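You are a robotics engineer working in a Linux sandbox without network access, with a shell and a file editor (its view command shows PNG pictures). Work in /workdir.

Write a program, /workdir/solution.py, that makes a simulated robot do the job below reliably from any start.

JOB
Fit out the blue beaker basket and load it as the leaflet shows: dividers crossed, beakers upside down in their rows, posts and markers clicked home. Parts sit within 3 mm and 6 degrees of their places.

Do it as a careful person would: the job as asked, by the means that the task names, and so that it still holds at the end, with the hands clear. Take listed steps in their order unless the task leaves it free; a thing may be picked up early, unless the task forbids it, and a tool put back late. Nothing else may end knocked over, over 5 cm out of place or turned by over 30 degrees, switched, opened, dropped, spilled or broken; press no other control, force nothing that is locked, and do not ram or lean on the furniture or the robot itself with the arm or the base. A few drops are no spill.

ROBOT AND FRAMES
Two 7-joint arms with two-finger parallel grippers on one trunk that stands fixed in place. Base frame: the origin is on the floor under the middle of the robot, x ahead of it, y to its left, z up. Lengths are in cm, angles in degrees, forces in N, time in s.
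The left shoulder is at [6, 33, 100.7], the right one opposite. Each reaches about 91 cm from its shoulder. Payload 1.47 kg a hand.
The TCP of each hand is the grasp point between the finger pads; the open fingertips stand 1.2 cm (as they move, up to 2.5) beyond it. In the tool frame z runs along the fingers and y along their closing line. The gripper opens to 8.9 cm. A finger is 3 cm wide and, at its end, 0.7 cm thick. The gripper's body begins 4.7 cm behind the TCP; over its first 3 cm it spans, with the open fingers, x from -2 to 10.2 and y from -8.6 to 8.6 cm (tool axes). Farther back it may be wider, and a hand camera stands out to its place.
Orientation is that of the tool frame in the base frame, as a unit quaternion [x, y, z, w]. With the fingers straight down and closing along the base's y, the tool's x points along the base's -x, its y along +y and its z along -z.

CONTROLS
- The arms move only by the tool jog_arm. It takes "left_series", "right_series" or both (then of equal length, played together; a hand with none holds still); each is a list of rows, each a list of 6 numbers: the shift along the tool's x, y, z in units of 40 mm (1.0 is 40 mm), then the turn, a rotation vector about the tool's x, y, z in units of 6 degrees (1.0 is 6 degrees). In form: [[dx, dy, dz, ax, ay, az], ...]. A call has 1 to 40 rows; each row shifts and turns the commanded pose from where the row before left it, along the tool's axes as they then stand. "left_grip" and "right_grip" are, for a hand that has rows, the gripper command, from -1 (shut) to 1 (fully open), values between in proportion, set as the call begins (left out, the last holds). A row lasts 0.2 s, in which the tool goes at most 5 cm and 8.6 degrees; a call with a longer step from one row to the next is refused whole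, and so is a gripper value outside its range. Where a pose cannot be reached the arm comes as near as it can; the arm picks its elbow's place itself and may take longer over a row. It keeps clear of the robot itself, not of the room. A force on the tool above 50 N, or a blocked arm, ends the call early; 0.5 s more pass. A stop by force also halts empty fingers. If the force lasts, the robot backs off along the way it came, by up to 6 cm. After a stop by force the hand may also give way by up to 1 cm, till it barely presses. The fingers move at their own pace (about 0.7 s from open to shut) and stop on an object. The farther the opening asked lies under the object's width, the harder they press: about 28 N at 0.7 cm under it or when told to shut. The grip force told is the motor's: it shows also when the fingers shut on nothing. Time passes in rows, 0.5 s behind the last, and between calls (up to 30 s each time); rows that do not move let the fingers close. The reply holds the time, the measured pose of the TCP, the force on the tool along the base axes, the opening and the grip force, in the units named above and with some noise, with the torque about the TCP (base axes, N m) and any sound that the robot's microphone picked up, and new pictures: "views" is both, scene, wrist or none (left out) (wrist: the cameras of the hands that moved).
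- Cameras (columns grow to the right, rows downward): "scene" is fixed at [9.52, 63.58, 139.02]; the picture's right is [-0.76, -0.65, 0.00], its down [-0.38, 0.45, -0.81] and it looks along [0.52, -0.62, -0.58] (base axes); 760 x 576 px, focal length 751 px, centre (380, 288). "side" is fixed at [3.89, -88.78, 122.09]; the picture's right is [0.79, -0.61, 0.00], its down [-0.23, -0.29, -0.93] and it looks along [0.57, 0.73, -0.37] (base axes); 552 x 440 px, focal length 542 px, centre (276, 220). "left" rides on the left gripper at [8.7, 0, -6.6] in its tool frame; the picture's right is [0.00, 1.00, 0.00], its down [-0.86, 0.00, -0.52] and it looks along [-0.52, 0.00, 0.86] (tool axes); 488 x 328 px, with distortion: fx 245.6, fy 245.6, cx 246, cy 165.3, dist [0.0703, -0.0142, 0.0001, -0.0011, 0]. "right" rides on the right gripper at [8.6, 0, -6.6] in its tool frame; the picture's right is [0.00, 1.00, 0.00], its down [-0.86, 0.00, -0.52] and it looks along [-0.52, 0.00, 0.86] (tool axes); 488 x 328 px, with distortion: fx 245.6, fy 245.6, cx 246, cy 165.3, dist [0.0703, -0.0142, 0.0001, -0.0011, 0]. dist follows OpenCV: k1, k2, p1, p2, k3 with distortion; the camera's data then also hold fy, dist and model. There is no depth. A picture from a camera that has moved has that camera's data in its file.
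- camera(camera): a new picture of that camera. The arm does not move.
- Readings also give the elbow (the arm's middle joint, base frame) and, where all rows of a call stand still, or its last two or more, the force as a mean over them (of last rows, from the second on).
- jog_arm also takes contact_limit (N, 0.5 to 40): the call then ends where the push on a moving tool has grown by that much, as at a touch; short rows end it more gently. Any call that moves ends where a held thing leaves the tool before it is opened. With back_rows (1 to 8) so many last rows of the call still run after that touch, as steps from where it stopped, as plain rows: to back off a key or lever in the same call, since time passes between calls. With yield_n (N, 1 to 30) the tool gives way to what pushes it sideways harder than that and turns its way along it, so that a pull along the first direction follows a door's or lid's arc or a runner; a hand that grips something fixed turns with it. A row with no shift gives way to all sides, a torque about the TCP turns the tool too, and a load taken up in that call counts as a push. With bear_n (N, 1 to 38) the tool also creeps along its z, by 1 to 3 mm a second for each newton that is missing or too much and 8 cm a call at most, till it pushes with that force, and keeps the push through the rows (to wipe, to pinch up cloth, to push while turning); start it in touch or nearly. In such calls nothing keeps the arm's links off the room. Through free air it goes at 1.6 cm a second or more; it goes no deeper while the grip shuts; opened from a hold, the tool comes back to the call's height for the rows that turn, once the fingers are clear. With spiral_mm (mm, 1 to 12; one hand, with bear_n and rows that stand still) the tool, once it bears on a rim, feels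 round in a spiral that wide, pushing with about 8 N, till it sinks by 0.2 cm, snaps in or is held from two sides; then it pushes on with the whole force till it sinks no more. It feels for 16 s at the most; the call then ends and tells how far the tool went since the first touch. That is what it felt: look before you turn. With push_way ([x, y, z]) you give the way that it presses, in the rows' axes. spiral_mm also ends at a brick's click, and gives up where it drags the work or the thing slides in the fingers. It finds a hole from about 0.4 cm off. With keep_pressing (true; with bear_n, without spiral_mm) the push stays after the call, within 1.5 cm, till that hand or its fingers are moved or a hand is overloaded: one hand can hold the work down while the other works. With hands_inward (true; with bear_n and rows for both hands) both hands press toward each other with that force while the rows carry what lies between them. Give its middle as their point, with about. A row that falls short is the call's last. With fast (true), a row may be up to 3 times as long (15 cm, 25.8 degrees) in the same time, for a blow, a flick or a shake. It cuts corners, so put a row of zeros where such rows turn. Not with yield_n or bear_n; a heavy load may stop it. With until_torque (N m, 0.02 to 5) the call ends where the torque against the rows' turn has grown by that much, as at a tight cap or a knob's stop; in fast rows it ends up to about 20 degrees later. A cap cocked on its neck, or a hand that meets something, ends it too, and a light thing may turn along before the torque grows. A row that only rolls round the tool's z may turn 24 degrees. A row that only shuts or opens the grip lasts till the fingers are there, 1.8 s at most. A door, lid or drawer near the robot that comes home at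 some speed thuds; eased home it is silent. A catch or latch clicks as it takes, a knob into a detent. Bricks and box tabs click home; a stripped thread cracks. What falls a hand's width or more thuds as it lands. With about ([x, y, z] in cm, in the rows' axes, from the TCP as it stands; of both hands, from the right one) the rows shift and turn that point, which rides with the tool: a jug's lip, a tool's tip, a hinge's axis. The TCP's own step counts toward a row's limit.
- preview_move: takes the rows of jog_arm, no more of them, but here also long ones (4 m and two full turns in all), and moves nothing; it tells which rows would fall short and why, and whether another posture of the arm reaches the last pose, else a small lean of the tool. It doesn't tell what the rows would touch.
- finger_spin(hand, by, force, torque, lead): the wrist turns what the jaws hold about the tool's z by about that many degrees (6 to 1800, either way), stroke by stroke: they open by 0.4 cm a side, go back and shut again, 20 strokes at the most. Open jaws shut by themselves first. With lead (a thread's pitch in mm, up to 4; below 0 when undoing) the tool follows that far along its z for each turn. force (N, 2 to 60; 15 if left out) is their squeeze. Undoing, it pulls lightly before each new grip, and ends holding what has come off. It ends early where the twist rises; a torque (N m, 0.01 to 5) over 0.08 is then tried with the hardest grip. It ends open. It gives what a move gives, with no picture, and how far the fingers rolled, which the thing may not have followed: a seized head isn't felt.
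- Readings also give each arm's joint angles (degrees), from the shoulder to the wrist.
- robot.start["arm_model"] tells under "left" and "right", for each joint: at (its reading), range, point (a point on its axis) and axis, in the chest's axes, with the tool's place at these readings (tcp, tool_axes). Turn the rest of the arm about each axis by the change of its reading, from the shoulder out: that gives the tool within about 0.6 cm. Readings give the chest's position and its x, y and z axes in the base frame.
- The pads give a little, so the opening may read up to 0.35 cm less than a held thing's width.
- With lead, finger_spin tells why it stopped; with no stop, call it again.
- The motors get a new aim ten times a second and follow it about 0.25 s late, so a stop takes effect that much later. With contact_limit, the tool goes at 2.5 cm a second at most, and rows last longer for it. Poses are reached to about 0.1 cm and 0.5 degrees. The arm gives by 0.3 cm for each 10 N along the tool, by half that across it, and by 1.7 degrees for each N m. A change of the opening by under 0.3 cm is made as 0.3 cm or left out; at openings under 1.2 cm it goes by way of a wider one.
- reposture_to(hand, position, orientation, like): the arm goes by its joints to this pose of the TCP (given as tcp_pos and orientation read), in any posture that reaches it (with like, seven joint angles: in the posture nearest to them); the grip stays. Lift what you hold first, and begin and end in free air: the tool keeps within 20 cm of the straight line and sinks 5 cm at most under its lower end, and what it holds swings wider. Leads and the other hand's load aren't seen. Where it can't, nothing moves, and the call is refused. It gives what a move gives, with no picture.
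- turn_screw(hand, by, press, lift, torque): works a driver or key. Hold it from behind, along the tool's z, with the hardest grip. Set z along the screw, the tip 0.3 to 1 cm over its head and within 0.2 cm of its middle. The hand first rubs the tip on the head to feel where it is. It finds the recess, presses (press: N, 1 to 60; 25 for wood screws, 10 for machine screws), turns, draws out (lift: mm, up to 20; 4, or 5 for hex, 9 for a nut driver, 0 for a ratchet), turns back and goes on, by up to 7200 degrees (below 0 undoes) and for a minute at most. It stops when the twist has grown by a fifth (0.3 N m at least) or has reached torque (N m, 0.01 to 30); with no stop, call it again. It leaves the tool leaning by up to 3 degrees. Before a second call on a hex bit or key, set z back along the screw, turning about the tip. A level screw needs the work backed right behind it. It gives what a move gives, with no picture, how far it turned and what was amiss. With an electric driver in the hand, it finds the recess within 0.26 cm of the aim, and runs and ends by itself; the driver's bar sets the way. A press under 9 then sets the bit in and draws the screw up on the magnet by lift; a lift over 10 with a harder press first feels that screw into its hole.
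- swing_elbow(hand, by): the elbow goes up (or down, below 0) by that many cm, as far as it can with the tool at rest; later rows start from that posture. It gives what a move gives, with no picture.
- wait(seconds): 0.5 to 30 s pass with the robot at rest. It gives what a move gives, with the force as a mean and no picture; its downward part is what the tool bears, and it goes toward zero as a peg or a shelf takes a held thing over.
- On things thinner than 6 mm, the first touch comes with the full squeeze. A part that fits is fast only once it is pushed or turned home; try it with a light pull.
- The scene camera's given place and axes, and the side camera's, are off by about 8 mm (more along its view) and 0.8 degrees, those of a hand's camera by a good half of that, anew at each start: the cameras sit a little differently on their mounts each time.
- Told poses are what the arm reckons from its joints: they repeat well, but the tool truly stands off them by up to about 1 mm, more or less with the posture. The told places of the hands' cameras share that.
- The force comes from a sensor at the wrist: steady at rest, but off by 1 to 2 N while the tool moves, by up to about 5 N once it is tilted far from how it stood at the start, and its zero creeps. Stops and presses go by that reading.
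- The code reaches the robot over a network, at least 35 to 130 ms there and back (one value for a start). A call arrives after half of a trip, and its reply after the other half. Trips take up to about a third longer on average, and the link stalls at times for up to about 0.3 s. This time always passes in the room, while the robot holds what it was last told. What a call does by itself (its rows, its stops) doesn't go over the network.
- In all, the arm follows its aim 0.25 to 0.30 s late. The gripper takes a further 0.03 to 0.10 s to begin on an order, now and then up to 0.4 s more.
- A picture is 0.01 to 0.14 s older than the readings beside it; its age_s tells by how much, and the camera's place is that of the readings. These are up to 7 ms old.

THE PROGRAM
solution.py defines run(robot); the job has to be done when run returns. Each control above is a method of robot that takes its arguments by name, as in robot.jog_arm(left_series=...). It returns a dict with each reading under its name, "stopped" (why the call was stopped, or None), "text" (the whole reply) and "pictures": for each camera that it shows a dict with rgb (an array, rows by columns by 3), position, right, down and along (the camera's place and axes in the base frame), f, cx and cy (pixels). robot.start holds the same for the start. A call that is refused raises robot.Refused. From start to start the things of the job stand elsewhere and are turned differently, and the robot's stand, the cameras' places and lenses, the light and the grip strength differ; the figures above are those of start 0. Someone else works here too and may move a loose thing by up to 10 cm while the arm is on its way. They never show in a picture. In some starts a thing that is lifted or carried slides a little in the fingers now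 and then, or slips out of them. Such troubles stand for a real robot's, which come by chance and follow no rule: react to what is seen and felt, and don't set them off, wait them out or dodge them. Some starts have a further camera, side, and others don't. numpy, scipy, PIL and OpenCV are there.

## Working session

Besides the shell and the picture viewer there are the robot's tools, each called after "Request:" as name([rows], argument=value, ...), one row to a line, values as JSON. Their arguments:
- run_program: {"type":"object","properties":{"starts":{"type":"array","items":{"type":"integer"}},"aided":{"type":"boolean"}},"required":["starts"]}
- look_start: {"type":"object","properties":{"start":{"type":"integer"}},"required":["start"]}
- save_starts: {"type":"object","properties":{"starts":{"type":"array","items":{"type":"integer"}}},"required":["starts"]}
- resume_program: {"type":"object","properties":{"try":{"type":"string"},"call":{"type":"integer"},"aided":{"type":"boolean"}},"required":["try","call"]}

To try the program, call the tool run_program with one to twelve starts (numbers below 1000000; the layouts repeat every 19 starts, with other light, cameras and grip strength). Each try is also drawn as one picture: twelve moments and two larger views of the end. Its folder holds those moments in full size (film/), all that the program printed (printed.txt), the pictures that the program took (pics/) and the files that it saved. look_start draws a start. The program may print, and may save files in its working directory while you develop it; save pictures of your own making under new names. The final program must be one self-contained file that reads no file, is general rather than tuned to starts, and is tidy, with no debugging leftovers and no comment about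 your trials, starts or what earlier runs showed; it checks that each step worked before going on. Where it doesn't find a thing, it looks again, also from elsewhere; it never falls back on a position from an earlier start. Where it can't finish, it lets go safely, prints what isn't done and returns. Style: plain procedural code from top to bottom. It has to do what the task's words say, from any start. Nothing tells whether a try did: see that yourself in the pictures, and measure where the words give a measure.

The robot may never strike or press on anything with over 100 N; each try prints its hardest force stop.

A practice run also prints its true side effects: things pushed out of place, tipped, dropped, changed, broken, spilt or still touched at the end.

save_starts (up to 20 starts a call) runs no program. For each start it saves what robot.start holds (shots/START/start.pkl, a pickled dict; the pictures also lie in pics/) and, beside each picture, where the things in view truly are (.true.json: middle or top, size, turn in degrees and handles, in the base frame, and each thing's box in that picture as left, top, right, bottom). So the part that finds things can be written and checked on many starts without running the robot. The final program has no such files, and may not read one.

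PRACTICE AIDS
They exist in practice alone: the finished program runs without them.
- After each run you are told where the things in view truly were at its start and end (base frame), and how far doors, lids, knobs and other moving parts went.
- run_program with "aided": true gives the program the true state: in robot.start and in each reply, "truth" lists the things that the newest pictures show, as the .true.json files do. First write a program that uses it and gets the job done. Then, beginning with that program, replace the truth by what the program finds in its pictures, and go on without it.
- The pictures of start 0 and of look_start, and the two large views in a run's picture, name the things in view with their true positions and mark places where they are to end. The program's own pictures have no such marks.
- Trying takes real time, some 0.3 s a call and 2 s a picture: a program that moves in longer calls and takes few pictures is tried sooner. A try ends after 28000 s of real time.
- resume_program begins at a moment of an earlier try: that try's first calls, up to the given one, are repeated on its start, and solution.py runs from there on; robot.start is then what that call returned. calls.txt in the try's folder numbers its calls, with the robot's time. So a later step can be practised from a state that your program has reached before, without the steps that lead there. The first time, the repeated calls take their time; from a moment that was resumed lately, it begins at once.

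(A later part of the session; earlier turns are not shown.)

```bash
cd /workdir; cat src/c_see.py src/d_find.py
```

```text
# ---------------------------------------------------------------- pictures

# Pictures are balanced so that the table has this colour. A kind's colours are a box in the space of
# log(red / green), log(blue / green) and log(brightness).
TABLE_RGB = (150.0, 170.0, 155.0)
COLOURS = {
    "basket": ((-1.0, 0.25, 3.0), (-0.2, 0.9, 5.2)),
    "red beaker": ((0.42, -0.25, 3.3), (2.0, 0.15, 5.2)),
    "white beaker": ((-0.06, -0.12, 4.8), (0.12, 0.03, 6.0)),
    "steel beaker": ((-0.2, -0.12, 3.7), (0.3, 0.25, 5.5)),
    "white divider": ((-0.05, -0.45, 4.25), (0.14, 0.03, 6.0)),
    "yellow divider": ((0.07, -2.2, 3.8), (0.24, -0.55, 5.4)),
    "post": ((-0.1, -0.1, 3.0), (0.08, 0.1, 4.3)),
    "orange marker": ((0.33, -1.2, 3.8), (0.75, -0.33, 5.3)),
    "green marker": ((-1.3, -0.8, 3.6), (-0.38, -0.26, 5.1)),
    "table": ((-0.22, -0.16, 4.3), (-0.09, -0.03, 5.6)),
    "fingers": ((-0.15, -0.15, 2.3), (0.15, 0.15, 4.1)),
    "leaflet": ((-0.05, -0.2, 4.8), (0.15, 0.02, 6.0)),
    "rack": ((-0.07, -0.03, 4.4), (0.0, 0.03, 5.3)),
    "holder": ((-0.07, -0.03, 4.4), (0.0, 0.03, 5.3)),
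    "tray": ((0.1, -0.18, 3.4), (0.2, -0.08, 4.5)),
}
FINEST = 13.0
SCENERY = ("table", "wall", "blanket")


def told_pose(shot):
    pose = shift(*shot["position"])
    pose[:3, :3] = Rotation.from_matrix(np.array([shot["right"], shot["down"], shot["along"]]).T).as_matrix()
    return pose


def new_picture(job, camera, shot):
    picture = {"camera": camera, "raw": cv2.GaussianBlur(shot["rgb"].astype(np.float32), (0, 0), 0.6),
               "focal": np.array([shot["f"], shot.get("fy", shot["f"])]), "centre": np.array([shot["cx"], shot["cy"]]),
               "dist": shot.get("dist", np.zeros(5)), "pose": told_pose(shot), "own": []}
    if camera in HANDS:
        picture["tool"] = tool(job, camera)
        picture["own"] = [new_thing("fingers", picture["tool"], finger_shape(round(opening(job, camera), 1)))]
    develop(job, picture)
    return picture


def develop(job, picture):
    """Apply what is known of a picture's camera: its colour balance and its place on the hand."""
    picture["rgb"] = picture["raw"] * np.float32(job["balance"].get(picture["camera"], 1.0))
    if "tool" in picture:
        picture["pose"] = picture["tool"] @ job["mount"][picture["camera"]]


def snap(job, camera):
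    reply = note(job, job["robot"].camera(camera=camera))
    return new_picture(job, camera, reply["pictures"][camera])


def flatten(points):
    """Points in a camera's frame, projected onto the plane at distance 1."""
    return points[..., :2] / np.where(points[..., 2:] > 1, points[..., 2:], 1e-3)


def colours(picture, flat, image="rgb"):
    """The colours at some projected points; NaN outside the picture."""
    k1, k2, p1, p2, k3 = picture["dist"]
    x, y = np.clip(flat.reshape(-1, 2), -1.3, 1.3).T
    r = x * x + y * y
    swell = 1 + r * (k1 + r * (k2 + r * k3))
    bent = np.c_[x * swell + 2 * p1 * x * y + p2 * (r + 2 * x * x), y * swell + p1 * (r + 2 * y * y) + 2 * p2 * x * y]
    pixels = np.zeros((len(x) // 1000 + 1, 1000, 2), np.float32)
    pixels.reshape(-1, 2)[:len(x)] = bent * picture["focal"] + picture["centre"]
    found = cv2.remap(picture[image], pixels, None, cv2.INTER_LINEAR, borderValue=(np.nan,) * 3)
    return found.reshape(-1, 3)[:len(x)].reshape(flat.shape[:-1] + (3,))


def colours_at(picture, points, image="rgb"):
    return colours(picture, flatten(apply(inverse(picture["pose"]), points)), image)


def tint(rgb):
    red, green, blue = np.moveaxis(np.log(rgb + 10), -1, 0)
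    return np.stack([red - green, blue - green, np.log(rgb.mean(-1) + 10)], -1)


def likeness(kind, rgb):
    """From 0 to 1, how well some colours suit a kind of thing."""
    low, high = COLOURS[kind]
    tints = tint(rgb)
    excess = np.maximum(np.maximum(low - tints, tints - high), 0) / (0.07, 0.07, 0.2)
    return np.nan_to_num(1 / (1 + (excess ** 2).sum(-1)))


def contrast(first, second):
    """From 0 to 1, how clearly two colours differ; a change of hue counts for more than a shadow."""
    step = (((tint(first) - tint(second)) * (2.0, 2.0, 1.0)) ** 2).sum(-1)
    return np.nan_to_num(step / (step + 0.04))


def hidden(points, picture, things, owners=None):
    """Which points are covered by the camera's own fingers or by things. A solid doesn't cover what it owns."""
    covered = np.zeros(len(points), bool)
    eye = picture["pose"][:3, 3]
    for thing in things + picture["own"]:
        if thing["kind"] in SCENERY:
            continue
        margin = 0.15 if any(thing is own for own in picture["own"]) else 0.08
        to_local = inverse(thing["pose"])
        local, local_eye = apply(to_local, points), apply(to_local, eye)
        sight = unit(local - local_eye)
        for part in thing["shape"]:
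            to_centre = (part["low"] + part["high"]) / 2 - local_eye
            radius = np.linalg.norm(part["high"] - part["low"]) / 2 + margin
            near = ~covered & (to_centre @ to_centre - (sight @ to_centre) ** 2 < radius ** 2)
            near = np.flatnonzero(near if owners is None else near & (owners != id(part)))
            if len(near):
                at_point = local[near] @ part["planes"][:, :3].T + part["planes"][:, 3] - margin
                at_eye = part["planes"][:, :3] @ local_eye + part["planes"][:, 3] - margin
                crossing = at_point / (at_point - at_eye + 1e-12)
                enters = np.where(at_point > 0, np.where(at_eye > 0, np.inf, crossing), 0).max(1)
                leaves = np.where((at_point <= 0) & (at_eye > 0), crossing, 1).min(1)
                covered[near] = enters < leaves
    return covered


def silhouettes(edges, eyes):
    """Which edge samples lie on a solid's outline from which eye, and the outward normal there."""
    point, _, first, second = np.moveaxis(edges, 1, 0)
    facing_first = eyes @ first.T - (point * first).sum(1)
    facing_second = eyes @ second.T - (point * second).sum(1)
    eye, sample = np.nonzero(facing_first * facing_second < 0)
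    outward = (np.abs(facing_second[eye, sample, None]) * first[sample]
               + np.abs(facing_first[eye, sample, None]) * second[sample])
    return eye, sample, unit(outward)


def outline(thing, picture, things):
    """The visible samples of a thing's outline: points, tangents and outward normals, in the base frame."""
    edges = np.concatenate([part["edges"] for part in thing["shape"]])
    owners = np.concatenate([np.full(len(part["edges"]), id(part)) for part in thing["shape"]])
    _, sample, outward = silhouettes(edges, apply(inverse(thing["pose"]), picture["pose"][:3, 3])[None])
    points = apply(thing["pose"], edges[sample, 0])
    seen = np.isfinite(colours_at(picture, points)[:, 0])
    seen[seen] = ~hidden(points[seen], picture, without(things, thing))
    seen[seen] = ~hidden(points[seen], {**picture, "own": []}, [thing], owners[sample][seen])
    axes = thing["pose"][:3, :3].T
    return points[seen], edges[sample[seen], 1] @ axes, outward[seen] @ axes


def measure(thing, picture, things, reach):
    """Find the edge near each sample of a thing's outline. Gives the samples' points, their outward normals scaled
    to pixels per cm, how many pixels outward the edge lies, and how good an edge it is. Near things are read
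    in coarser pixels, FINEST to a cm."""
    points, tangents, outward = outline(thing, picture, things)
    local = apply(inverse(picture["pose"]), points)
    flat, focal = flatten(local), np.minimum(picture["focal"][0], FINEST * local[:, 2])
    normal = (outward @ picture["pose"][:3, :3])[:, :2]
    scale = focal / (local[:, 2] * np.linalg.norm(normal, axis=1))
    along = flatten(local + 0.1 * tangents @ picture["pose"][:3, :3]) - flat
    steps = np.arange(-reach - 2, reach + 2.1, 0.5)
    line = flat[:, None] + (unit(normal) / focal[:, None])[:, None] * steps[:, None]
    profile = np.mean([colours(picture, line + k * along[:, None]) for k in (-1, 0, 1)], 0)
    slope = np.nan_to_num(np.linalg.norm(profile[:, 4:] - profile[:, :-4], axis=2))
    before, peak, after = slope[:, 1:-3], slope[:, 2:-2], slope[:, 3:-1]
    inner, outer = profile[:, :-8], profile[:, 8:]
    good = (peak > before) * (peak >= after) * likeness(thing["kind"], inner) * contrast(inner, outer) * peak / (peak + 5)
    offsets = steps[4:-4] + 0.25 * (after - before) / np.maximum(2 * peak - before - after, 1e-6)
    best = np.arange(len(points)), (good / (1 + (steps[4:-4] / reach) ** 2 * 3)).argmax(1)
    return points, outward * scale[:, None], np.clip(offsets[best], -reach, reach), good[best]


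def solve(rows, offsets, weights, spread, drift, width):
    """A robust least-squares step for some parameters, each held to its first value by its spread."""
    free = spread > 0
    rows, stiffness = rows[:, free], 1 / spread[free] ** 2
    step = np.zeros(free.sum())
    for _ in range(6):
        trust = weights / (1 + ((offsets - rows @ step) / width) ** 2) ** 2
        step = np.linalg.solve((rows.T * trust) @ rows + np.diag(stiffness),
                               (rows.T * trust) @ offsets - stiffness * drift[free])
    whole = np.zeros(len(spread))
    whole[free] = step
    return whole


def leverage(frame, points, normals):
    """How the outline's offsets change with a shift and a turn (in degrees) along a frame's axes."""
    normals = normals @ frame[:3, :3]
    return np.c_[normals, np.radians(np.cross(apply(inverse(frame), points), normals))]


def fit(thing, pictures, things, spread, reaches=(5, 3, 2, 2), frame=None):
    """Move a thing until its outline lies on the pictures' edges. `spread` tells how far it may be expected to shift
    and turn along the axes of `frame` (the base's axes at its middle, if left out). Gives the quality of the match."""
    frame = shift(*apply(thing["pose"], middle(thing))) if frame is None else frame
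    first, drift = thing["pose"], np.zeros(6)
    for reach in reaches:
        points, normals, offsets, good = map(np.concatenate, zip(*[measure(thing, p, things, reach) for p in pictures]))
        drift += solve(leverage(frame, points, normals), offsets, good, np.array(spread, float), drift, 0.45 * reach)
        thing["pose"] = frame @ nudge(drift) @ inverse(frame) @ first
    return quality(thing, pictures, things)


def quality(thing, pictures, things):
    """The share of a thing's visible outline that lies on a good edge."""
    _, _, offsets, good = map(np.concatenate, zip(*[measure(thing, p, things, 2) for p in pictures]))
    return float((np.minimum(good / 0.5, 1) / (1 + (offsets / 1.2) ** 4)).sum() / (len(good) + 8))


def evidence(thing, poses, pictures, things, probe):
    """For each of many poses, how well the pictures show the thing there: its colour `probe` cm inside
    the outline, and another colour as far outside."""
    edges = np.concatenate([part["edges"] for part in thing["shape"]])
    edges = edges[np.random.default_rng(0).permutation(len(edges))[:300]]
    total, views = np.zeros(len(poses)), np.zeros(len(poses))
    centres = poses[:, :3, :3] @ middle(thing) + poses[:, :3, 3]
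    for picture in pictures:
        seen = np.isfinite(colours_at(picture, centres)[:, 0])
        seen[seen] = ~hidden(centres[seen], picture, things)
        seen = np.flatnonzero(seen)
        for chunk in np.array_split(seen, len(seen) // 3000 + 1) if len(seen) else ():
            local = inverse(picture["pose"]) @ poses[chunk]
            eye, sample, outward = silhouettes(edges, -np.einsum("nij,ni->nj", local[:, :3, :3], local[:, :3, 3]))
            sparse = sample < len(edges) * 40 * len(chunk) / len(sample)
            eye, sample, outward = eye[sparse], sample[sparse], outward[sparse]
            inner, outer = (colours(picture, flatten(np.einsum("nij,nj->ni", local[eye, :3, :3], edges[sample, 0] + k * outward)
                                                     + local[eye, :3, 3])) for k in (-probe, probe))
            value = likeness(thing["kind"], inner) * contrast(inner, outer)
            shown = np.bincount(eye, np.isfinite(inner[:, 0]), len(chunk)) / np.maximum(np.bincount(eye, None, len(chunk)), 1)
            total[chunk] += np.bincount(eye, value, len(chunk)) / np.maximum(np.bincount(eye, None, len(chunk)), 1)
            views[chunk] += shown
    return total / (views + 0.5)


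def around(pose, half, step, turns=(0,), rises=(0,)):
    """Poses on a level grid about a pose, each turned about the vertical and raised in several ways."""
    line = np.arange(-round(half / step), round(half / step) + 1) * step
    shifts = np.array(list(itertools.product(line, line, rises)))
    poses = np.tile([turn("z", angle) @ pose for angle in turns], (len(shifts), 1, 1, 1))
    poses[:, :, :3, 3] = (pose[:3, 3] + shifts)[:, None]
    return poses.reshape(-1, 4, 4)


def peaks(poses, scores, apart, count):
    """The best few of some poses, no two of them closer than `apart`."""
    scores, found = scores.copy(), []
    while len(found) < count and len(scores) and scores.max() > 0:
        found.append(poses[scores.argmax()])
        scores[np.linalg.norm(poses[:, :3, 3] - found[-1][:3, 3], axis=1) < apart] = 0
    return found


def best_pose(thing, poses, pictures, things, probe):
    return poses[evidence(thing, poses, pictures, things, probe).argmax()]


# ---------------------------------------------------------------- finding things

# How high above the table the parts wait, on their rack, tray or holder.
REST = {"divider": 0.6, "beaker": 0.4, "post": 0.6, "marker": 0.2}
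STANDS = {"divider": "rack", "beaker": "tray", "post": "holder"}
VOXEL = 0.6
BASKET_BLOCK = new_thing("basket", None, [box((-WALL_OUT, WALL_OUT), (-WALL_OUT, WALL_OUT), (0, WALL_TOP))])


def rough_basket(pictures):
    """Where the basket stands, to about a centimetre, anywhere in front of the robot."""
    pose = best_pose(BASKET_BLOCK, around(shift(55, 0, 74), 30, 2.0, range(-20, 21, 10), (-3, 0, 3)), pictures, [], 1.5)
    return best_pose(BASKET_BLOCK, around(pose, 3, 0.75, range(-9, 10, 3), range(-3, 4)), pictures, [], 0.9)


def basket_in(picture, guess):
    """The basket's pose as one picture alone shows it, and the quality of that match."""
    poses = around(guess, 3.0, 0.25, range(-4, 5, 2), (-1.5, -1, -0.5, 0, 0.5, 1, 1.5))
    scores = evidence(new_thing("basket", guess), poses, [picture], [], 0.2)
    tries = [new_thing("basket", pose) for pose in [guess] + peaks(poses, scores, 0.9, 6)]
    marks = [fit(basket, [picture], [], (1, 1, 1, 1, 1, 2), (4, 3, 2, 2)) for basket in tries]
    return tries[np.argmax(marks)]["pose"], max(marks)


def balance_colours(job, basket, pictures):
    """Scale each camera's colours so that the table in front of the basket has its usual colour."""
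    strip = apply(basket, list(itertools.product((-19, -18, -17, -16), (-11, -10, -4, -2, 0, 2, 4, 10, 11), (0,))))
    for camera in {picture["camera"] for picture in pictures}:
        seen = np.concatenate([colours_at(p, strip, "raw") for p in pictures if p["camera"] == camera])
        if np.isfinite(seen[:, 0]).sum() > 8:
            job["balance"][camera] = TABLE_RGB / np.nanmedian(seen, 0)


def seat_camera(job, hand, pictures):
    """Find where a hand's camera sits by the open fingertips, which show at the same place in all its pictures."""
    pad = opening(job, hand) / 2
    tips = new_thing("fingers", np.eye(4), [box((-1.4, 1.5), (side * pad, side * (pad + thick)), zs, 0.15) for side in (-1, 1)
                                            for thick, zs in ((0.76, (-0.6, 0.98)), (0.88, (-2.2, -0.6)))])
    views = [{**picture, "pose": job["mount"][hand], "own": []} for picture in pictures]
    tips["pose"] = best_pose(tips, around(np.eye(4), 1.4, 0.2, (0,), np.arange(-1.8, 1.9, 0.2)), views, [], 0.2)
    match = fit(tips, views, [], (1, 1, 1, 0, 0, 0), (6, 3, 2, 2))
    job["mount"][hand] = inverse(tips["pose"]) @ job["mount"][hand]
    return match


def calibrate(job, sightings):
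    """From the basket as it appears in pictures from several sides, find its true pose, and how each hand
    camera is turned about the fingertips. Also tells the worst mismatch, in standard errors."""
    first = shift(*sightings[0][1][:3, 3]) @ turn("z", heading(sightings[0][1]))

    def mismatch(x):
        basket = first @ nudge(np.r_[x[:3], 0, 0, x[3]])
        errors = [x[4:] / np.tile((0.03, 0.02, 0.03, 0.4, 0.4, 0.4), 2)]
        for picture, seen in sightings:
            step = nudge(x[4:].reshape(2, 6)[HANDS.index(picture["camera"])])
            corrected = picture["tool"] @ step @ inverse(picture["tool"]) @ seen
            errors.append(as_step(inverse(basket) @ corrected) / (0.06, 0.06, 0.06, 0.12, 0.12, 0.1))
        return np.concatenate(errors)

    x = least_squares(mismatch, np.zeros(16), loss="soft_l1", f_scale=2.0).x
    for hand, step in zip(HANDS, x[4:].reshape(2, 6)):
        job["mount"][hand] = nudge(step) @ job["mount"][hand]
    return first @ nudge(np.r_[x[:3], 0, 0, x[3]]), np.abs(mismatch(x)[12:]).max()


def find_scenery(basket, pictures):
    """The table, the wall behind it and the leaflet, each looked for where it belongs beside the basket."""
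    level = shift(*basket["pose"][:3, 3])
    table = new_thing("table", level @ shift(-22, 44, 0))
    fit(table, pictures, [basket], (3, 3, 0, 0, 0, 2), (20, 12, 6, 3, 2))
    page = new_thing("leaflet", table["pose"] @ shift(25, -59.5, 0), LEAFLET_PAGE)
    page["pose"] = best_pose(page, around(page["pose"], 8, 1.0, (-6, -3, 0, 3, 6)), pictures, [], 0.9)
    fit(page, pictures, [basket], (2, 2, 0, 0, 0, 2), (8, 5, 3, 2))
    return [table, new_thing("wall", table["pose"]), new_thing("leaflet", page["pose"])]


def on_table(job, step, rise):
    """Upright poses all over the table, at some height above it."""
    centre = job["table"]["pose"] @ shift(TABLE_DEPTH / 2, -TABLE_LENGTH / 2, rise)
    poses = around(centre, TABLE_LENGTH / 2, step)
    return poses[np.abs(apply(inverse(centre), poses[:, :3, 3])[:, 0]) < TABLE_DEPTH / 2]


def stand_under(parts):
    """The rack, tray or holder on which some parts wait in their rows."""
    feet = np.array([part["pose"][:3, 3] for part in parts])
    steps = (feet[:, None] - feet) @ (1, 1j, 0)
    yaw = np.degrees(np.angle((steps[np.abs(steps) < 10] ** 4).sum())) / 4
    return new_thing(STANDS[family(parts[0]["kind"])], shift(*feet.mean(0)) @ turn("z", yaw))


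def body_likeness(thing, pictures, things, image="rgb"):
    """How much of a thing's visible surface has its colour, or is rated high for it."""
    points = apply(thing["pose"], body_points(thing, 200))
    others = without(things, thing)
    seen = np.concatenate([colours_at(picture, points[~hidden(points, picture, others)], image) for picture in pictures])
    seen = seen[np.isfinite(seen[:, 0])]
    return float((likeness(thing["kind"], seen) if image == "rgb" else seen[:, 0]).sum() / (len(seen) + 5))


def search_upright(job, kind, pictures, count, least):
    """Look all over the table for parts of a kind that stand upright and aren't known yet. Up to `count` of them,
    with a mark of `least` or more, join the known things."""
    step, turning = (0.8, 5.0) if kind in DIVIDERS else (1.0, 0.0) if kind in BEAKERS else (0.5, 0.0)
    model = new_thing(kind, None, SHAPES[kind][:1])
    poses = on_table(job, step, REST[family(kind)])
    solids = [thing for thing in job["things"] if thing["kind"] not in SCENERY + tuple(STANDS.values())]
    high = poses[:, :3, 3] + (0, 0, 0.8 * HEIGHT[kind])
    suits = np.array([likeness(kind, colours_at(picture, high)) for picture in pictures])
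    poses = poses[(suits.max(0) > 0.7) & (gaps(poses[:, :3, 3] + (0, 0, 0.8), solids) > (2.0 if turning else 0.5))]
    if turning:
        poses = (poses[:, None] @ [turn("z", angle) for angle in np.arange(0, 180, turning)]).reshape(-1, 4, 4)
        for reach in (-10, 10):
            high = (poses @ (reach, 0, 0.8 * HEIGHT[kind], 1))[:, :3]
            poses = poses[np.max([likeness(kind, colours_at(picture, high)) for picture in pictures], 0) > 0.7]
    scores = evidence(model, poses, pictures, job["things"], 0.75 * step)
    tries = []
    for pose in peaks(poses, scores, 2.0, 2 * count + 4):
        near = around(pose, step, step / 3, np.unique((-0.4 * turning, 0, 0.4 * turning)))
        thing = {**model, "pose": best_pose(model, near, pictures, job["things"], 0.3)}
        match = fit(thing, pictures, job["things"], (1, 1, 0.3 if kind in MARKERS else 0.05, 0, 0, turning))
        tries.append((match * body_likeness(thing, pictures, job["things"]), thing))
    found = []
    for mark, thing in sorted(tries, key=lambda pair: -pair[0]):
        inside = apply(thing["pose"], skin(thing["shape"]) * (0.9, 0.5, 0.8) + (0, 0, 0.8))
        if len(found) < count and mark > least and gaps(inside, solids + found).min() > (1.0 if turning else 0.0):
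            found.append(new_thing(kind, thing["pose"]))
    job["things"] += found
    return found


def rate_pixels(job, kind, picture):
    """Rate each pixel of a picture by how well it suits a kind of part; lower where a known thing explains it."""
    rows, columns = picture["rgb"].shape[:2]
    pixels = np.stack(np.meshgrid(np.arange(1.0, columns, 3), np.arange(1.0, rows, 3)), -1)
    lens = np.c_[np.diag(np.r_[picture["focal"], 0])[:, :2], np.r_[picture["centre"], 1]]
    flat = cv2.undistortPoints(pixels.reshape(-1, 1, 2), lens, np.array(picture["dist"], float))[:, 0]
    rays, eye = np.c_[flat, np.ones(len(flat))] @ picture["pose"][:3, :3].T, picture["pose"][:3, 3]
    ends = eye + rays * (job["level"] - eye[2]) / np.minimum(rays[:, 2:], -0.1)

    def spread(mask):
        mask = cv2.dilate(mask.reshape(pixels.shape[:2]).astype(np.float32), np.ones((2, 2)))
        return cv2.resize(mask, (columns, rows))

    off_table = spread(gaps(ends - (0, 0, 1), [job["table"]]) > 0)
    explained = np.maximum(likeness("table", picture["rgb"]), off_table)
    for known in {thing["kind"] for thing in job["things"]} - set(SCENERY):
        covered = hidden(ends, {**picture, "own": []}, [thing for thing in job["things"] if thing["kind"] == known])
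        explained = np.maximum(explained, spread(covered) * likeness(known, picture["rgb"]))
    picture["rating"] = np.dstack([likeness(kind, picture["rgb"]) * (1 - 0.6 * explained)] * 3).astype(np.float32)


def rate_space(job, pictures, near, radius):
    """A grid of points over the table, and for each how well the pictures that show it agree on a high rating.
    Points that are far from `near` count for less, and those inside known things count against."""
    axes = np.arange(-1.5, TABLE_DEPTH + 2, VOXEL), np.arange(-TABLE_LENGTH - 1.5, 2, VOXEL), np.arange(-0.9, 19, VOXEL)
    grid = apply(job["table"]["pose"], np.stack(np.meshgrid(*axes, indexing="ij"), -1))
    points = grid.reshape(-1, 3)
    nearness = 1 / (1 + (np.linalg.norm(points[:, :2] - near[:2], axis=1) / radius) ** 6)
    close = np.flatnonzero(nearness > 0.1)
    ratings = np.array([colours_at(picture, points[close], "rating")[:, 0] for picture in pictures])
    likely = (ratings > 0.5).sum(0) > 1
    shown = np.array([np.isfinite(rating[likely]) & ~hidden(points[close[likely]], picture, job["things"])
                      for rating, picture in zip(ratings, pictures)])
    votes = np.zeros(len(points))
    votes[close[likely]] = ((np.nansum(ratings[:, likely] * shown, 0) + 0.3) / (shown.sum(0) + 1)) ** 2
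    votes[close[gaps(points[close], job["things"], 0.1) < -0.35]] = -1
    return grid, (votes * nearness).reshape(grid.shape[:-1])


def jostle(poses, centre, count, distance, angle, chance):
    """Some poses, and for each several more that are shifted and turned a little about the part's middle."""
    steps = nudge(chance.normal(size=(count * len(poses), 6)) * np.r_[[distance] * 3, angle])
    return np.r_[poses, np.repeat(poses, count, 0) @ shift(*centre) @ steps @ shift(*-centre)]


def best_of_each_spot(poses, centre, scores, each, count):
    """The best poses, but only a few of those that put the part's middle at about the same spot."""
    order = np.argsort(-scores)
    spots = np.unique(np.round(apply_each(poses[order], centre[None])[:, 0] / 2.5), axis=0, return_inverse=True)[1].ravel()
    by_spot = np.argsort(spots, kind="stable")
    rank = np.empty(len(spots), int)
    rank[by_spot] = np.arange(len(spots)) - np.searchsorted(spots[by_spot], spots[by_spot])
    return poses[order[rank < each][:count]]


def search_fallen(job, kind, pictures, near, radius):
    """Look for a part that may lie in any way: first where its colour fills enough space, then where its
    outline shows. Gives the candidates, each with a mark, the best first."""
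    model, chance = new_thing(kind, None), job["chance"]
    body, centre = body_points(model, 40), middle(model)
    angles = np.array((12.0, 3.0, 3.0) if kind in DIVIDERS else (9.0, 9.0, 0.0))
    for picture in pictures:
        rate_pixels(job, kind, picture)
    grid, votes = rate_space(job, pictures, near, radius)
    to_grid = np.diag([1 / VOXEL] * 3 + [1]) @ inverse(shift(*grid[0, 0, 0]) @ turn("z", heading(job["table"]["pose"])))

    def filling(poses):
        cells = np.clip(np.round(apply_each(to_grid @ poses, body)).astype(int), 0, np.array(votes.shape) - 1)
        return votes[cells[..., 0], cells[..., 1], cells[..., 2]].mean(1)

    weights = np.maximum(votes, 1e-3).ravel() ** 3
    poses = np.tile(np.eye(4), (60000, 1, 1))
    poses[:, :3, :3] = Rotation.random(len(poses), chance).as_matrix()
    poses[:, :3, 3] = (chance.choice(grid.reshape(-1, 3), len(poses), p=weights / weights.sum())
                       - np.einsum("nij,nj->ni", poses[:, :3, :3], chance.choice(body, len(poses))))
    for size in (2.0, 1.3, 0.8):
        poses = jostle(best_of_each_spot(poses, centre, filling(poses), 60, 3000), centre, 10, 0.5 * size, angles * size, chance)
    poses = best_of_each_spot(poses, centre, filling(poses), 150, 3000)
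    for probe, each, count in ((0.6, 15, 120), (0.45, 10, 70), (0.3, 6, 40), (0.25, 3, 0)):
        scores = evidence(model, poses, pictures, job["things"], probe) * np.clip(filling(poses) + 0.3, 0, 0.8)
        poses = best_of_each_spot(poses, centre, scores, each, count or 8)
        poses = jostle(poses, centre, 12, 0.7 * probe, angles * probe * 1.5, chance) if count else poses
    tries = []
    for pose, flip in itertools.product(poses, (np.eye(4), upside_down(kind))):
        thing = new_thing(kind, pose @ flip)
        match = fit(thing, pictures, job["things"], np.r_[1, 1, 1, angles], (6, 4, 3, 2, 2), thing["pose"] @ shift(*centre))
        if gaps(apply(thing["pose"], body), job["things"]).min() > -0.5:
            tries.append((match * body_likeness(thing, pictures, job["things"], "rating"), thing))
    return sorted(tries, key=lambda pair: -pair[0])


def openings_shown(thing, pictures, things):
    """How clearly some pictures show a divider's slots or a marker's hole where its pose has them; below 0 if
    they show that there are none."""
    if thing["kind"] in MARKERS:
        spots = np.array([(0, 0, -0.1)] * 4)
        across = 0.68 * np.array([(1, 0, 0), (0, 1, 0), (0.7, 0.7, 0), (0.7, -0.7, 0)])
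    else:
        heights = (3.6, 4.2, 4.8) if thing["kind"] == "white divider" else (0.6, 1.2, 1.8)
        spots = np.array(list(itertools.product((-GROOVE, GROOVE), (-0.25, 0.25), heights)))
        across = np.tile((0.75, 0, 0), (len(spots), 1))
    lines = apply(thing["pose"], spots[:, None] + across[:, None] * np.array([-1, 1, -0.4, -0.2, 0, 0.2, 0.4])[:, None])
    total = 0.0
    for picture in pictures:
        seen = colours_at(picture, lines)
        shown = ~hidden(lines.reshape(-1, 3), picture, without(things, thing) + [thing]).reshape(len(lines), -1).any(1)
        ridge = np.minimum(contrast(seen[:, 2:], seen[:, :1]), contrast(seen[:, 2:], seen[:, 1:2])).max(1)
        total += (np.sqrt(ridge) - 0.3)[shown & np.isfinite(seen).all((1, 2))].sum()
    return total


def right_way_up(thing, pictures, things):
    """A divider or a marker has nearly the same outline upside down: its openings tell which way it lies."""
    if thing["kind"] in DIVIDERS + MARKERS:
        poses = thing["pose"], thing["pose"] @ upside_down(thing["kind"])
        marks = [openings_shown({**thing, "pose": pose}, pictures, without(things, thing)) for pose in poses]
        thing["pose"] = poses[int(marks[1] > marks[0])]
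```

```bash
cd /workdir; cat src/e_plan.py src/f_look.py
```

```text
# ---------------------------------------------------------------- planning grips

# How high above its place a part is held for a last look, and how far off the hand stops before it takes one.
HOVER = {"divider": 6.8, "beaker": 6.8, "post": 4.0, "marker": 4.0}
APPROACH = 6.5
# For round parts: how far from an end the fingers cross the axis, how far their tips reach beyond it, and how far
# they may stand to one side of it. The first of each is the best.
ROUND_GRIPS = {"beaker": ((1.8, 0.9), (0.9,), ()),
               "post": ((2.8, 1.2), (1.1, 0.5, 0.0), (-0.5, 0.5)),
               "marker": ((0.8, 0.45), (0.7, 0.35, 0.0), (-0.35, 0.35, -0.7, 0.7))}


def places():
    """What goes where in the basket's frame, in the leaflet's order."""
    wanted = [("white divider", shift(x, 0, FLOOR) @ turn("z", 90)) for x in (GROOVE, -GROOVE)]
    wanted += [("yellow divider", shift(0, y, FLOOR)) for y in (-GROOVE, GROOVE)]
    wanted += [(kind, shift(x, y, FLOOR)) for kind, x in zip(BEAKERS, (CELL, 0, -CELL)) for y in (-CELL, 0, CELL)]
    wanted += [("post", shift(x, y, POST_FOOT)) for x in (SOCKET, -SOCKET) for y in (-SOCKET, SOCKET)]
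    wanted += [(kind, shift(STUD_X, y, TAB_TOP)) for kind, y in zip(MARKERS, (-STUD_Y, STUD_Y))]
    return [{"kind": kind, "pose": pose, "thing": None, "tries": 0} for kind, pose in wanted]


def round_holds(kind):
    """Ways to take a round part across its axis: the pose of the point between the fingertips, a cost,
    and whether the part can be put into the basket so."""
    depths, beyonds, asides = ROUND_GRIPS[family(kind)]
    top = HEIGHT[kind]
    heights = {top - depths[0]: 0, top - depths[1]: 0.9, top / 2: 0.3, depths[0]: 0.4, depths[1]: 1.0}
    for pitch, height, (rank, beyond) in itertools.product(range(-180, 180, 5), heights, enumerate(beyonds)):
        placing = abs(pitch) <= 60 and height >= top / 2
        if placing and (rank == 0 or abs(pitch) >= 30) or pitch % 15 == 0:
            for aside in (0,) + (asides if abs(pitch) <= 45 and rank == 0 and height > top / 2 else ()):
                tips = shift(aside, 0, height) @ pointing(0, pitch) @ shift(z=beyond)
                yield tips, heights[height] + 0.5 * rank + 0.7 * abs(aside), placing


def divider_holds(kind):
    """Ways to take a divider, told as for a round part: by its faces over any edge, or by its two long edges."""
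    top = HEIGHT[kind]
    edges = [(shift(x, 0, top), abs(x) / 3, abs(x) <= 2) for x in (0, -2, 2, -6.5, 6.5, -9.5, 9.5)]
    edges += [(upside_down(kind) @ shift(x, 0, top), 0.3 + abs(x) / 8, False) for x in (0, -3.5, 3.5, -7, 7, -10, 10)]
    edges += [(shift(12.03 * way, 0, top / 2) @ turn("y", 90 * way), 1.5, False) for way in (-1, 1)]
    for (edge, cost, placing), (depth, shallow) in itertools.product(edges, ((3.0, 0), (1.2, 0.9), (0.2, 2.0))):
        for pitch in range(-45, 46, 5 if placing else 15):
            yield edge @ shift(z=-depth) @ pointing(0, pitch) @ shift(z=1.1), cost + shallow, placing and depth > 1
    for x, side, pitch, beyond in itertools.product((0, -3.5, 3.5, -7, 7, -10, 10), (-90, 90), range(-40, 41, 20), (1.3, 0.45)):
        yield shift(x, 0, top / 2) @ turn("x", side) @ pointing(0, pitch) @ shift(z=beyond), 1.5 - beyond / 2, False


@functools.cache
def grips(kind):
    """All the ways to take a part. Each has the tool's pose in the part's frame, and the fingers' widths."""
    found = []
    for tips, cost, placing in (divider_holds if kind in DIVIDERS else round_holds)(kind):
        local = apply(inverse(tips), part_skin(kind))
        between = local[(np.abs(local[:, 0]) < 1.4) & (local[:, 2] < 0)]
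        width = round(2 * np.abs(between[:, 1]).max(), 1)
        pose = tips @ shift(z=-fingertips(width))
        if between[:, 2].min() > -6.0 and clearances([pose], PALM_SKIN, [new_thing(kind, np.eye(4))])[0] > 0.6:
            found.append({"pose": pose, "width": width, "open": round(max(width + 1.3, 2.2), 1), "cost": cost, "placing": placing})
    return found


@functools.cache
def twists(kind, step=10):
    """The turns about its own axis that leave a part as it was."""
    return np.array([turn("z", angle) for angle in range(0, 360, 180 if kind in DIVIDERS else step)])


def backed(tools, by):
    """Tool poses drawn back from what they grip: as nearly straight up as open fingers can slide along it."""
    tools = np.array(tools)
    closing = tools[..., :3, 1]
    way = (0, 0, 1) - closing * closing[..., 2:] - 2 * np.abs(closing[..., 2:]) * tools[..., :3, 2]
    tools[..., :3, 3] += by * unit(way)
    return tools


def tilt_cost(tools):
    tilt = apart(tools[..., :3, 2], np.array((0, 0, -1)))
    return np.where(tilt < 62, 0.5 * (tilt / 28) ** 2, np.inf)


def stances(job, hand, thing, poses, grip, things, tight=False):
    """The ways for a hand to come to a grip on a part that has one of some poses, and to go again. If it is `tight`,
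    the fingertips may touch what it lies on. Gives the part's pose turned to suit each, its cost, and the wrist's roll."""
    poses = (np.asarray(poses)[:, None] @ twists(thing["kind"])).reshape(-1, 4, 4)
    tools = poses @ grip["pose"]
    lever = poses[:, :3, :3] @ (middle(thing) - apply(grip["pose"], (0, 0, fingertips(grip["width"]) - 1)))
    costs = (tilt_cost(tools) + 0.15 * np.linalg.norm(lever[:, :2], axis=1)
             + np.maximum(arm_cost(job, hand, tools), arm_cost(job, hand, backed(tools, APPROACH))))
    for failed in job["failed"]:
        costs += 4 * ((np.linalg.norm(tools[:, :3, 3] - failed[:3, 3], axis=1) < 1.5) & (np.abs(tools[:, :3, 1] @ failed[:3, 1]) > 0.9))
    points, room = hand_skin(grip["open"]), np.full(len(tools), 9.0)
    first, least = (0.4, 0.08) if tight else (0, 0.25)
    for some, back, rise in [(points[::9], first, 0)] + [(points, back, 0) for back in (first, 1.5, 3.5, APPROACH)] + [(points, APPROACH, 3)]:
        left = np.isfinite(costs) & (room > least)
        if left.any():
            room[left] = np.minimum(room[left], clearances(raised(backed(tools[left], back), rise), some, things, 1.3))
    costs = costs + np.where(room > least, np.maximum(1.3 - room, 0) ** 2, np.inf)
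    usable = np.isfinite(costs)
    return poses[usable], costs[usable], arm_strain(job, hand, tools)[3][usable]


def least_tilt_cost(kind, poses, grip):
    return tilt_cost(np.asarray(poses)[:, None] @ twists(kind) @ grip["pose"]).min()


def ways_to_take(job, hand, thing, grip, things):
    """The stances for taking a part as it lies; they are kept until the next step of the work."""
    key = hand, id(grip), thing["pose"].tobytes(), len(things)
    if key not in job["stances"]:
        job["stances"][key] = stances(job, hand, thing, [thing["pose"]], grip, without(things, thing), "fallen" in thing)
    return job["stances"][key]


def plan_move(job, choices, goals, things, hands=HANDS, placing=True):
    """The best way for one hand to take one of some parts and set it down at one of some poses, or None."""
    best, kind = {"cost": np.inf}, choices[0]["kind"]
    at_goal = things if len(choices) > 1 else without(things, choices[0])
    bounds = [(grip["cost"] + least_tilt_cost(kind, [thing["pose"] for thing in choices], grip), least_tilt_cost(kind, goals, grip), grip)
              for grip in grips(kind) if grip["placing"] or not placing]
    for (to_take, to_put, grip), hand in itertools.product(sorted(bounds, key=lambda bound: bound[0] + bound[1]), hands):
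        if to_take + to_put + 0.5 >= best["cost"]:
            break
        if len(choices) == 1 and not len(ways_to_take(job, hand, choices[0], grip, things)[0]):
            continue
        ends, end_costs, end_rolls = stances(job, hand, choices[0], goals, grip, at_goal, not placing)
        for thing in choices if len(ends) and to_take + end_costs.min() < best["cost"] else ():
            starts, start_costs, rolls = ways_to_take(job, hand, thing, grip, things)
            costs = (grip["cost"] + (start_costs + np.abs(rolls - present_roll(job, hand)) / 900)[:, None] + end_costs
                     + np.abs(rolls[:, None] - end_rolls) / 400 + np.linalg.norm(ends[:, :3, 3] - position(thing), axis=1) / 100)
            if costs.size and costs.min() < best["cost"]:
                first, last = np.unravel_index(costs.argmin(), costs.shape)
                best = {"cost": costs.min(), "hand": hand, "thing": thing, "grip": grip, "start": starts[first], "end": ends[last]}
    return best if np.isfinite(best["cost"]) else None


def picks(job, thing, things):
    """All the ways to pick a part up, the best first."""
    found = []
    for grip, hand in itertools.product(grips(thing["kind"]), HANDS):
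        if np.isfinite(least_tilt_cost(thing["kind"], [thing["pose"]], grip)):
            starts, costs, _ = ways_to_take(job, hand, thing, grip, things)
            if len(costs):
                found.append({"cost": grip["cost"] + costs.min(), "hand": hand, "thing": thing, "grip": grip,
                              "start": starts[costs.argmin()]})
    return sorted(found, key=lambda pick: pick["cost"])


def finishing_grips(job, hand, thing, goal):
    """The best grips with which a hand can put a part into its place, each with the whole cost of that."""
    found = []
    for grip in grips(thing["kind"]):
        if grip["placing"] and least_tilt_cost(thing["kind"], [goal], grip) < 1.4:
            costs = stances(job, hand, thing, [goal], grip, without(job["things"], thing))[1]
            if len(costs):
                found.append((grip["cost"] + costs.min(), grip))
    return sorted(found, key=lambda pair: pair[0])[:40]


def second_grips(kind, held, width, offers):
    """Of some grips and their costs, those that the other hand can take on a part while the first holds it with the
    tool's pose `held` in the part's frame. Gives each with its pose turned to suit, the best first."""
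    giver, found = [hand_at(held, width)], []
    for cost, grip in offers:
        tools = twists(kind, 30) @ grip["pose"]
        angles = apart(tools[:, :3, 2], held[:3, 2])
        room = np.where(np.abs(angles - 90) < 26, 9.0, 0)
        for step, ahead, away in ((9, 0, 0), (1, 0, 0), (1, 2, 0), (1, 4.5, 0), (1, 0, 2), (1, 0, 4.5)):
            left = room > 0.6
            if left.any():
                moved = shift(*(away * held[:3, 2])) @ tools[left] @ shift(z=-ahead)
                room[left] = np.minimum(room[left], clearances(moved, hand_skin(grip["open"])[::step], giver))
        costs = cost + 2 * np.maximum(1.6 - room, 0) ** 2 + ((angles - 85) / 25) ** 2
        found += [(costs[k], {**grip, "pose": tools[k]}) for k in np.flatnonzero(room > 0.6)]
    return sorted(found, key=lambda pair: pair[0])


def meetings(job, thing, tools):
    """Poses low over the table at which both hands can hold a part, given their poses in its frame; the best first."""
    left, right = (tools[hand][:3, 2] for hand in HANDS)
    up, side = -unit(left + right), unit(right - left)
    frame = shift(*(tools["left"][:3, 3] + tools["right"][:3, 3]) / 2)
    frame[:3, :3] = np.c_[np.cross(side, up), side, up]
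    choices = np.array(list(itertools.product((9, 15, 21), (-24, -12, 0, 12, 24), (7, 10, 13, 16, 19, 23), (-30, 0, 30), (0, -15))))
    poses = np.array([shift(job["table"]["pose"][0, 3] + x, y, job["level"] + z) @ turn("z", yaw) @ turn("y", pitch)
                      for x, y, z, yaw, pitch in choices]) @ inverse(frame)
    costs = choices[:, 2] / 6 + np.abs(choices[:, 3]) / 60 + np.abs(choices[:, 4]) / 30 + np.abs(choices[:, 0] - 15) / 12
    for hand in HANDS:
        costs += tilt_cost(poses @ tools[hand]) / 3
        costs += np.maximum(*(arm_cost(job, hand, poses @ tools[hand] @ shift(z=-back)) for back in (0, APPROACH)))
    points = np.concatenate([apply(tools[hand], hand_skin(6.0)[::3]) for hand in HANDS] + [part_skin(thing["kind"])[::3]])
    for k in np.argsort(costs)[:np.isfinite(costs).sum()]:
        if clearances([poses[k]], points, without(job["things"], thing))[0] > 2.2:
            yield poses[k]


def plan_pass(job, hand, thing, held, width, finishing, twice):
    """A grip for the other hand on a part that this one holds, with which it can put the part into its place or,
    with `twice`, hand it back for that. Gives the cost and the grip, or None."""
    kind = thing["kind"]
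    offers = [(grip["cost"], grip) for grip in grips(kind) if grip["cost"] < 1.3][::3] if twice else finishing[other(hand)]
    for cost, grip in second_grips(kind, held, width, offers)[:12]:
        if next(meetings(job, thing, {hand: held, other(hand): grip["pose"]}), None) is not None:
            if not twice or plan_pass(job, other(hand), thing, grip["pose"], grip["open"], finishing, False):
                return cost, grip
    return None


def plan_relay(job, thing, goal):
    """A way to pick a part up from which it can be passed from hand to hand and then put into its place, or None."""
    ways, best = picks(job, thing, job["things"]), {"cost": np.inf}
    finishing = {hand: finishing_grips(job, hand, thing, goal) for hand in HANDS if ways}
    for twice, count in ((False, 30), (True, 5)):
        for way in [way for way in ways if finishing[way["hand"] if twice else other(way["hand"])]][:count]:
            if way["cost"] + 5 * twice < best["cost"]:
                passed = plan_pass(job, way["hand"], thing, way["grip"]["pose"], way["grip"]["open"], finishing, twice)
                if passed and way["cost"] + passed[0] + 5 * twice < best["cost"]:
                    best = {**way, "cost": way["cost"] + passed[0] + 5 * twice, "finishing": finishing}
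    return best if np.isfinite(best["cost"]) else None


def spots(job, thing):
    """Some free level places on the tray and the table for a part to stand on, the most open ones first."""
    poses = on_table(job, 2.5, 0)
    inset = apply(inverse(job["table"]["pose"]), poses[:, :3, 3])
    poses = poses[(inset[:, 0] > 4) & (np.abs(inset[:, 1] + TABLE_LENGTH / 2) < TABLE_LENGTH / 2 - 7)]
    for tray in [thing for thing in job["things"] if thing["kind"] == "tray"]:
        poses = np.r_[poses, [tray["pose"] @ shift(x, y) for x in (-9, 0, 9) for y in (-8.2, 0, 8.2)]]
    others, radius = without(job["things"], thing), max(thing["shape"][0]["high"][0] + 0.4, 2.5)
    column = skin([revolved([(radius, 0.2), (radius + 1, 4), (radius + 1, 10)], sides=12)], 1.5)
    poses = poses[clearances(poses, column, others) > 0.1]
    openness = np.minimum(gaps(poses[:, :3, 3] + (0, 0, 5), without(others, job["table"]), 12), 12)
    to_edge = np.minimum(apply(inverse(job["table"]["pose"]), poses[:, :3, 3])[:, 0], 10)
    return peaks(poses, 20 + openness + to_edge - np.linalg.norm(poses[:, :3, 3] - position(thing), axis=1) / 8, 7, 10)


def plan_aside(job, thing, goal=None, later=None):
    """A way to stand a beaker or a marker on a free spot. If there is a goal, it has to be able to go there from that
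    spot, among the things as they are or as they will be `later`."""
    free = spots(job, thing) if thing["kind"] in BEAKERS + MARKERS else []
    for _ in range(3):
        plan = plan_move(job, [thing], free, job["things"], placing=False) if free else None
        if not plan or goal is None:
            return plan
        if plan_move(job, [new_thing(thing["kind"], plan["end"])], [goal], without(later or job["things"], thing)):
            return plan
        free = [spot for spot in free if np.linalg.norm(spot[:3, 3] - plan["end"][:3, 3]) > 9]
    return None


def plan_laying(job, thing):
    """A way to lay a round part on its side on an open spot, with its top toward the robot."""
    radius = thing["shape"][0]["high"][0]
    goals = [shift(*spot[:3, 3]) @ shift(z=radius) @ turn("z", yaw) @ turn("y", 90) @ shift(*-middle(thing))
             for spot in spots(job, thing)[:3] for yaw in (150, 180, 210)]
    return plan_move(job, [thing], goals, job["things"], placing=False) if goals and thing["kind"] not in DIVIDERS else None


# ---------------------------------------------------------------- looking about

# Views of a hand's camera: the point that it faces, told from the basket's middle, its distance, yaw and pitch.
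BASKET_VIEWS = {"right": ((0, 0, 36, -25, -10), (0, 0, 28, -15, 15), (0, 0, 33, -130, -5)),
                "left": ((0, 0, 36, 0, -10), (0, 0, 28, 10, 15), (0, 0, 33, 110, -5))}
TABLE_VIEWS = {"left": ((-2, 28, 40, 95, -10), (-8, 24, 40, 25, -10), (8, 24, 36, 25, 0)),
               "right": ((-4, -33, 36, -100, -5), (-5, -34, 36, -35, 0))}
OVERVIEWS = {"right": ((0, 0, 38, -25, -10), (0, 0, 36, -130, -5)), "left": ((0, 0, 38, 10, -10), (0, 0, 36, 110, -5))}


def look_about(job, views, swing=0, above=TALLEST):
    """Take pictures from some views, keeping above anything unknown that may stand on the table."""
    pictures = []
    blanket = new_thing("blanket", shift(z=job["level"]), [box((0, 150), (-150, 150), (-9, above))])
    job["things"].append(blanket)
    for hand in views:
        park(job, other(hand))
        for x, y, distance, yaw, pitch in views[hand]:
            go_and_face(job, hand, job["centre"] + (x, y, 0), distance, yaw + swing, pitch)
            pictures.append(snap(job, hand))
    job["things"] = without(job["things"], blanket)
    return pictures


def look_around(job, point, distance, swing=0, above=TALLEST):
    """Take pictures of a point on the table from several sides."""
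    x, y = point[:2] - job["centre"][:2]
    near, far = HANDS if point[1] > 0 else HANDS[::-1]
    side = 1 if near == "left" else -1
    views = {far: [(x, y, distance, -30 * side, 0)] if abs(point[1]) < 25 else [],
             near: [(x, y, distance, yaw * side, pitch) for yaw, pitch in ((-70, 0), (25, -15), (115, 0))]}
    return look_about(job, views, swing, above)


def measure_basket(job, pictures, guess):
    """Calibrate the hand cameras on the basket. Gives its pose, or None if the pictures don't agree on one."""
    balance_colours(job, guess, pictures)
    for picture in pictures:
        develop(job, picture)
    for hand in HANDS:
        seat_camera(job, hand, [picture for picture in pictures if picture["camera"] == hand])
    sightings = []
    for picture in pictures:
        develop(job, picture)
        basket = new_thing("basket", guess)
        match = fit(basket, [picture], [], (1, 1, 1, 1, 1, 2), (6, 4, 3, 2, 2)) if sightings else 0
        pose, match = (basket["pose"], match) if match > 0.75 else basket_in(picture, guess)
        if match > 0.7:
            sightings.append((picture, pose))
            guess = pose
    if len(sightings) < 5:
        return None
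    pose, mismatch = calibrate(job, sightings)
    for picture in pictures:
        develop(job, picture)
    return pose if mismatch < 8 else None


def survey(job):
    """Find the basket, the scenery and the parts. Tells whether the basket was found."""
    pictures = [new_picture(job, camera, shot) for camera, shot in job["robot"].start["pictures"].items()]
    for attempt in range(4):
        guess = rough_basket(pictures)
        job["centre"], job["level"] = guess[:3, 3], guess[2, 3]
        table = shift(*job["centre"]) @ shift(-24, 44, 0)
        job["things"] = [new_thing("wall", table), new_thing("leaflet", table @ shift(25, -57, 0))]
        if attempt == 0:
            park(job, "left", 50)
            park(job, "right", 300)
        pictures = look_about(job, BASKET_VIEWS, 15 * attempt)
        pose = measure_basket(job, pictures, guess)
        if pose is not None:
            job["basket"] = new_thing("basket", pose)
            job["centre"], job["level"] = pose[:3, 3].copy(), pose[2, 3]
            pictures += look_about(job, TABLE_VIEWS)
            job["things"] = [job["basket"]] + find_scenery(job["basket"], pictures)
            job["table"] = job["things"][1]
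            for kind in PARTS:
                search_upright(job, kind, pictures, missing(job, kind), 0.3)
            groups = [[thing for thing in loose(job) if family(thing["kind"]) == name] for name in STANDS]
            job["things"] += [stand_under(group) for group in groups if len(group) > 1]
            return True
        pictures = pictures[-2:] + [snap(job, "scene")]
    return False


def loose(job, kind=None):
    """The known parts that aren't in their places yet."""
    fitted = [place["thing"] for place in job["places"]]
    return [thing for thing in without(job["things"], *fitted) if thing["kind"] in PARTS and kind in (None, thing["kind"])]


def missing(job, kind):
    """How many parts of a kind have not been found."""
    return sum(place["kind"] == kind for place in job["places"]) - sum(thing["kind"] == kind for thing in job["things"])


def vacate(job, thing):
    for place in job["places"]:
        if place["thing"] is thing:
            place["thing"] = None


def forget(job, thing):
    vacate(job, thing)
    job["things"] = without(job["things"], thing)
    job["last seen"][thing["kind"]] = position(thing)


def goal_of(job, place):
    return job["basket"]["pose"] @ place["pose"]


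def misplacement(job, thing, place):
    """How far a part's middle is from its place, and by how much it is turned out of it."""
    goal = goal_of(job, place)
    angles = [apart(goal[:3, 2], thing["pose"][:3, 2])]
    if thing["kind"] in DIVIDERS:
        angles.append(90 - abs(90 - apart(goal[:3, 0], thing["pose"][:3, 0])))
    return np.linalg.norm(position(thing) - apply(goal, middle(thing))), max(angles)


def set_basket(job, pose):
    """The basket has a new pose, and so has all that is in it."""
    move = pose @ inverse(job["basket"]["pose"])
    for thing in [job["basket"]] + [place["thing"] for place in job["places"] if place["thing"] is not None]:
        thing["pose"] = move @ thing["pose"]


def follow_basket(job, pictures):
    """Bring the basket's pose up to date from some pictures. Tells whether they show it about where it was."""
    others = without(job["things"], job["basket"])
    basket = dict(job["basket"])
    match = fit(basket, pictures, others, (0.5, 0.5, 0, 0, 0, 1), (6, 4, 2, 2))
    rim = quality(new_thing("basket", basket["pose"], basket["shape"][GRID_BARS:]), pictures, others)
    if match + rim < 0.8 or rim < 0.4:
        return False
    set_basket(job, basket["pose"])
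    return True


def find_basket_again(job, pictures):
    """Look for the basket within a hand's length of where it was. Tells whether it was found."""
    if not follow_basket(job, pictures):
        pose = best_pose(BASKET_BLOCK, around(job["basket"]["pose"], 14, 1.0, range(-40, 41, 5)), pictures, [], 0.9)
        model = new_thing("basket", pose)
        poses = around(pose, 2.5, 0.25, range(-4, 5, 2))
        tries = [new_thing("basket", pose) for pose in peaks(poses, evidence(model, poses, pictures, [], 0.2), 0.9, 6)]
        marks = [fit(basket, pictures, [], (1, 1, 0, 0, 0, 2), (4, 3, 2, 2)) for basket in tries]
        if marks:
            set_basket(job, tries[np.argmax(marks)]["pose"])
    return follow_basket(job, pictures)


def check_known(job, pictures):
    """Measure anew the parts that a knock can move, and forget those that are no longer where they were."""
    movable = loose(job) + [place["thing"] for place in job["places"] if place["thing"] and place["kind"] in BEAKERS]
    for thing in movable:
        others, trial = without(job["things"], thing), dict(thing)
        if sum(len(outline(thing, picture, others)[0]) > 12 for picture in pictures) > 1:
            spread = (0.4, 0.4, 0.03, 0, 0, 1.0) if "fallen" not in thing else (0.3, 0.3, 0.2, 2, 2, 2)
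            if fit(trial, pictures, others, spread, (6, 4, 2, 2)) * body_likeness(trial, pictures, others) < 0.3:
                forget(job, thing)
            else:
                thing["pose"] = trial["pose"]


def check_beakers(job):
    """A beaker fills a place if it stands well within the limits there."""
    for place in job["places"]:
        if place["kind"] in BEAKERS:
            limit = 0.2 if place["thing"] is None and place["tries"] < 3 else 0.26
            place["thing"] = next((thing for thing in job["things"] if thing["kind"] == place["kind"]
                                   and np.all(np.less(misplacement(job, thing, place), (limit, 4)))), None)


def find_fallen(job, kind, pictures, radius):
    """Search some pictures for a part that has fallen, and make sure of it from close by. Tells whether it was found."""
    tried = []
    for mark, thing in search_fallen(job, kind, pictures, job["last seen"].get(kind, job["centre"]), radius):
        spot = position(thing)
        if mark > 0.15 and len(tried) < 2 and all(np.linalg.norm(spot - earlier) > 6 for earlier in tried):
            tried.append(spot)
            top = apply(thing["pose"], part_skin(kind))[:, 2].max() - job["level"]
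            views = look_around(job, spot, (30 if kind in DIVIDERS else 17 if kind in MARKERS else 23) + spot[2] - job["level"], 45, top + 1)
            views += [picture for picture in pictures if len(outline(thing, picture, job["things"])[0]) > 12][:3]
            for mark, found in search_fallen(job, kind, views, spot, HEIGHT[kind] + (10 if kind in DIVIDERS else 2))[:1]:
                if mark > 0.37:
                    right_way_up(found, views, job["things"])
                    standing = kind not in DIVIDERS and lean(found["pose"]) < 6
                    found["pose"] = shift(*position(found) - middle(found)) if standing else found["pose"]
                    job["things"].append({**found, "fallen": True})
                    return True
    return False


def look_again(job, near, swing=0):
    """Things aren't where they were: look for them near a point, and then all over the table."""
    pictures = look_about(job, OVERVIEWS, swing, 16)
    find_basket_again(job, pictures)
    pictures = look_around(job, near, 36, swing, 16) + pictures
    for radius in (22, 200):
        if radius > 100:
            pictures += look_about(job, TABLE_VIEWS, swing, 16)
        check_known(job, pictures)
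        for kind in PARTS:
            if missing(job, kind) and kind not in MARKERS:
                search_upright(job, kind, pictures, missing(job, kind), 0.5)
        for kind in PARTS:
            while missing(job, kind) and find_fallen(job, kind, pictures, radius):
                pass
        if not any(missing(job, kind) for kind in PARTS):
            break
    check_beakers(job)
```

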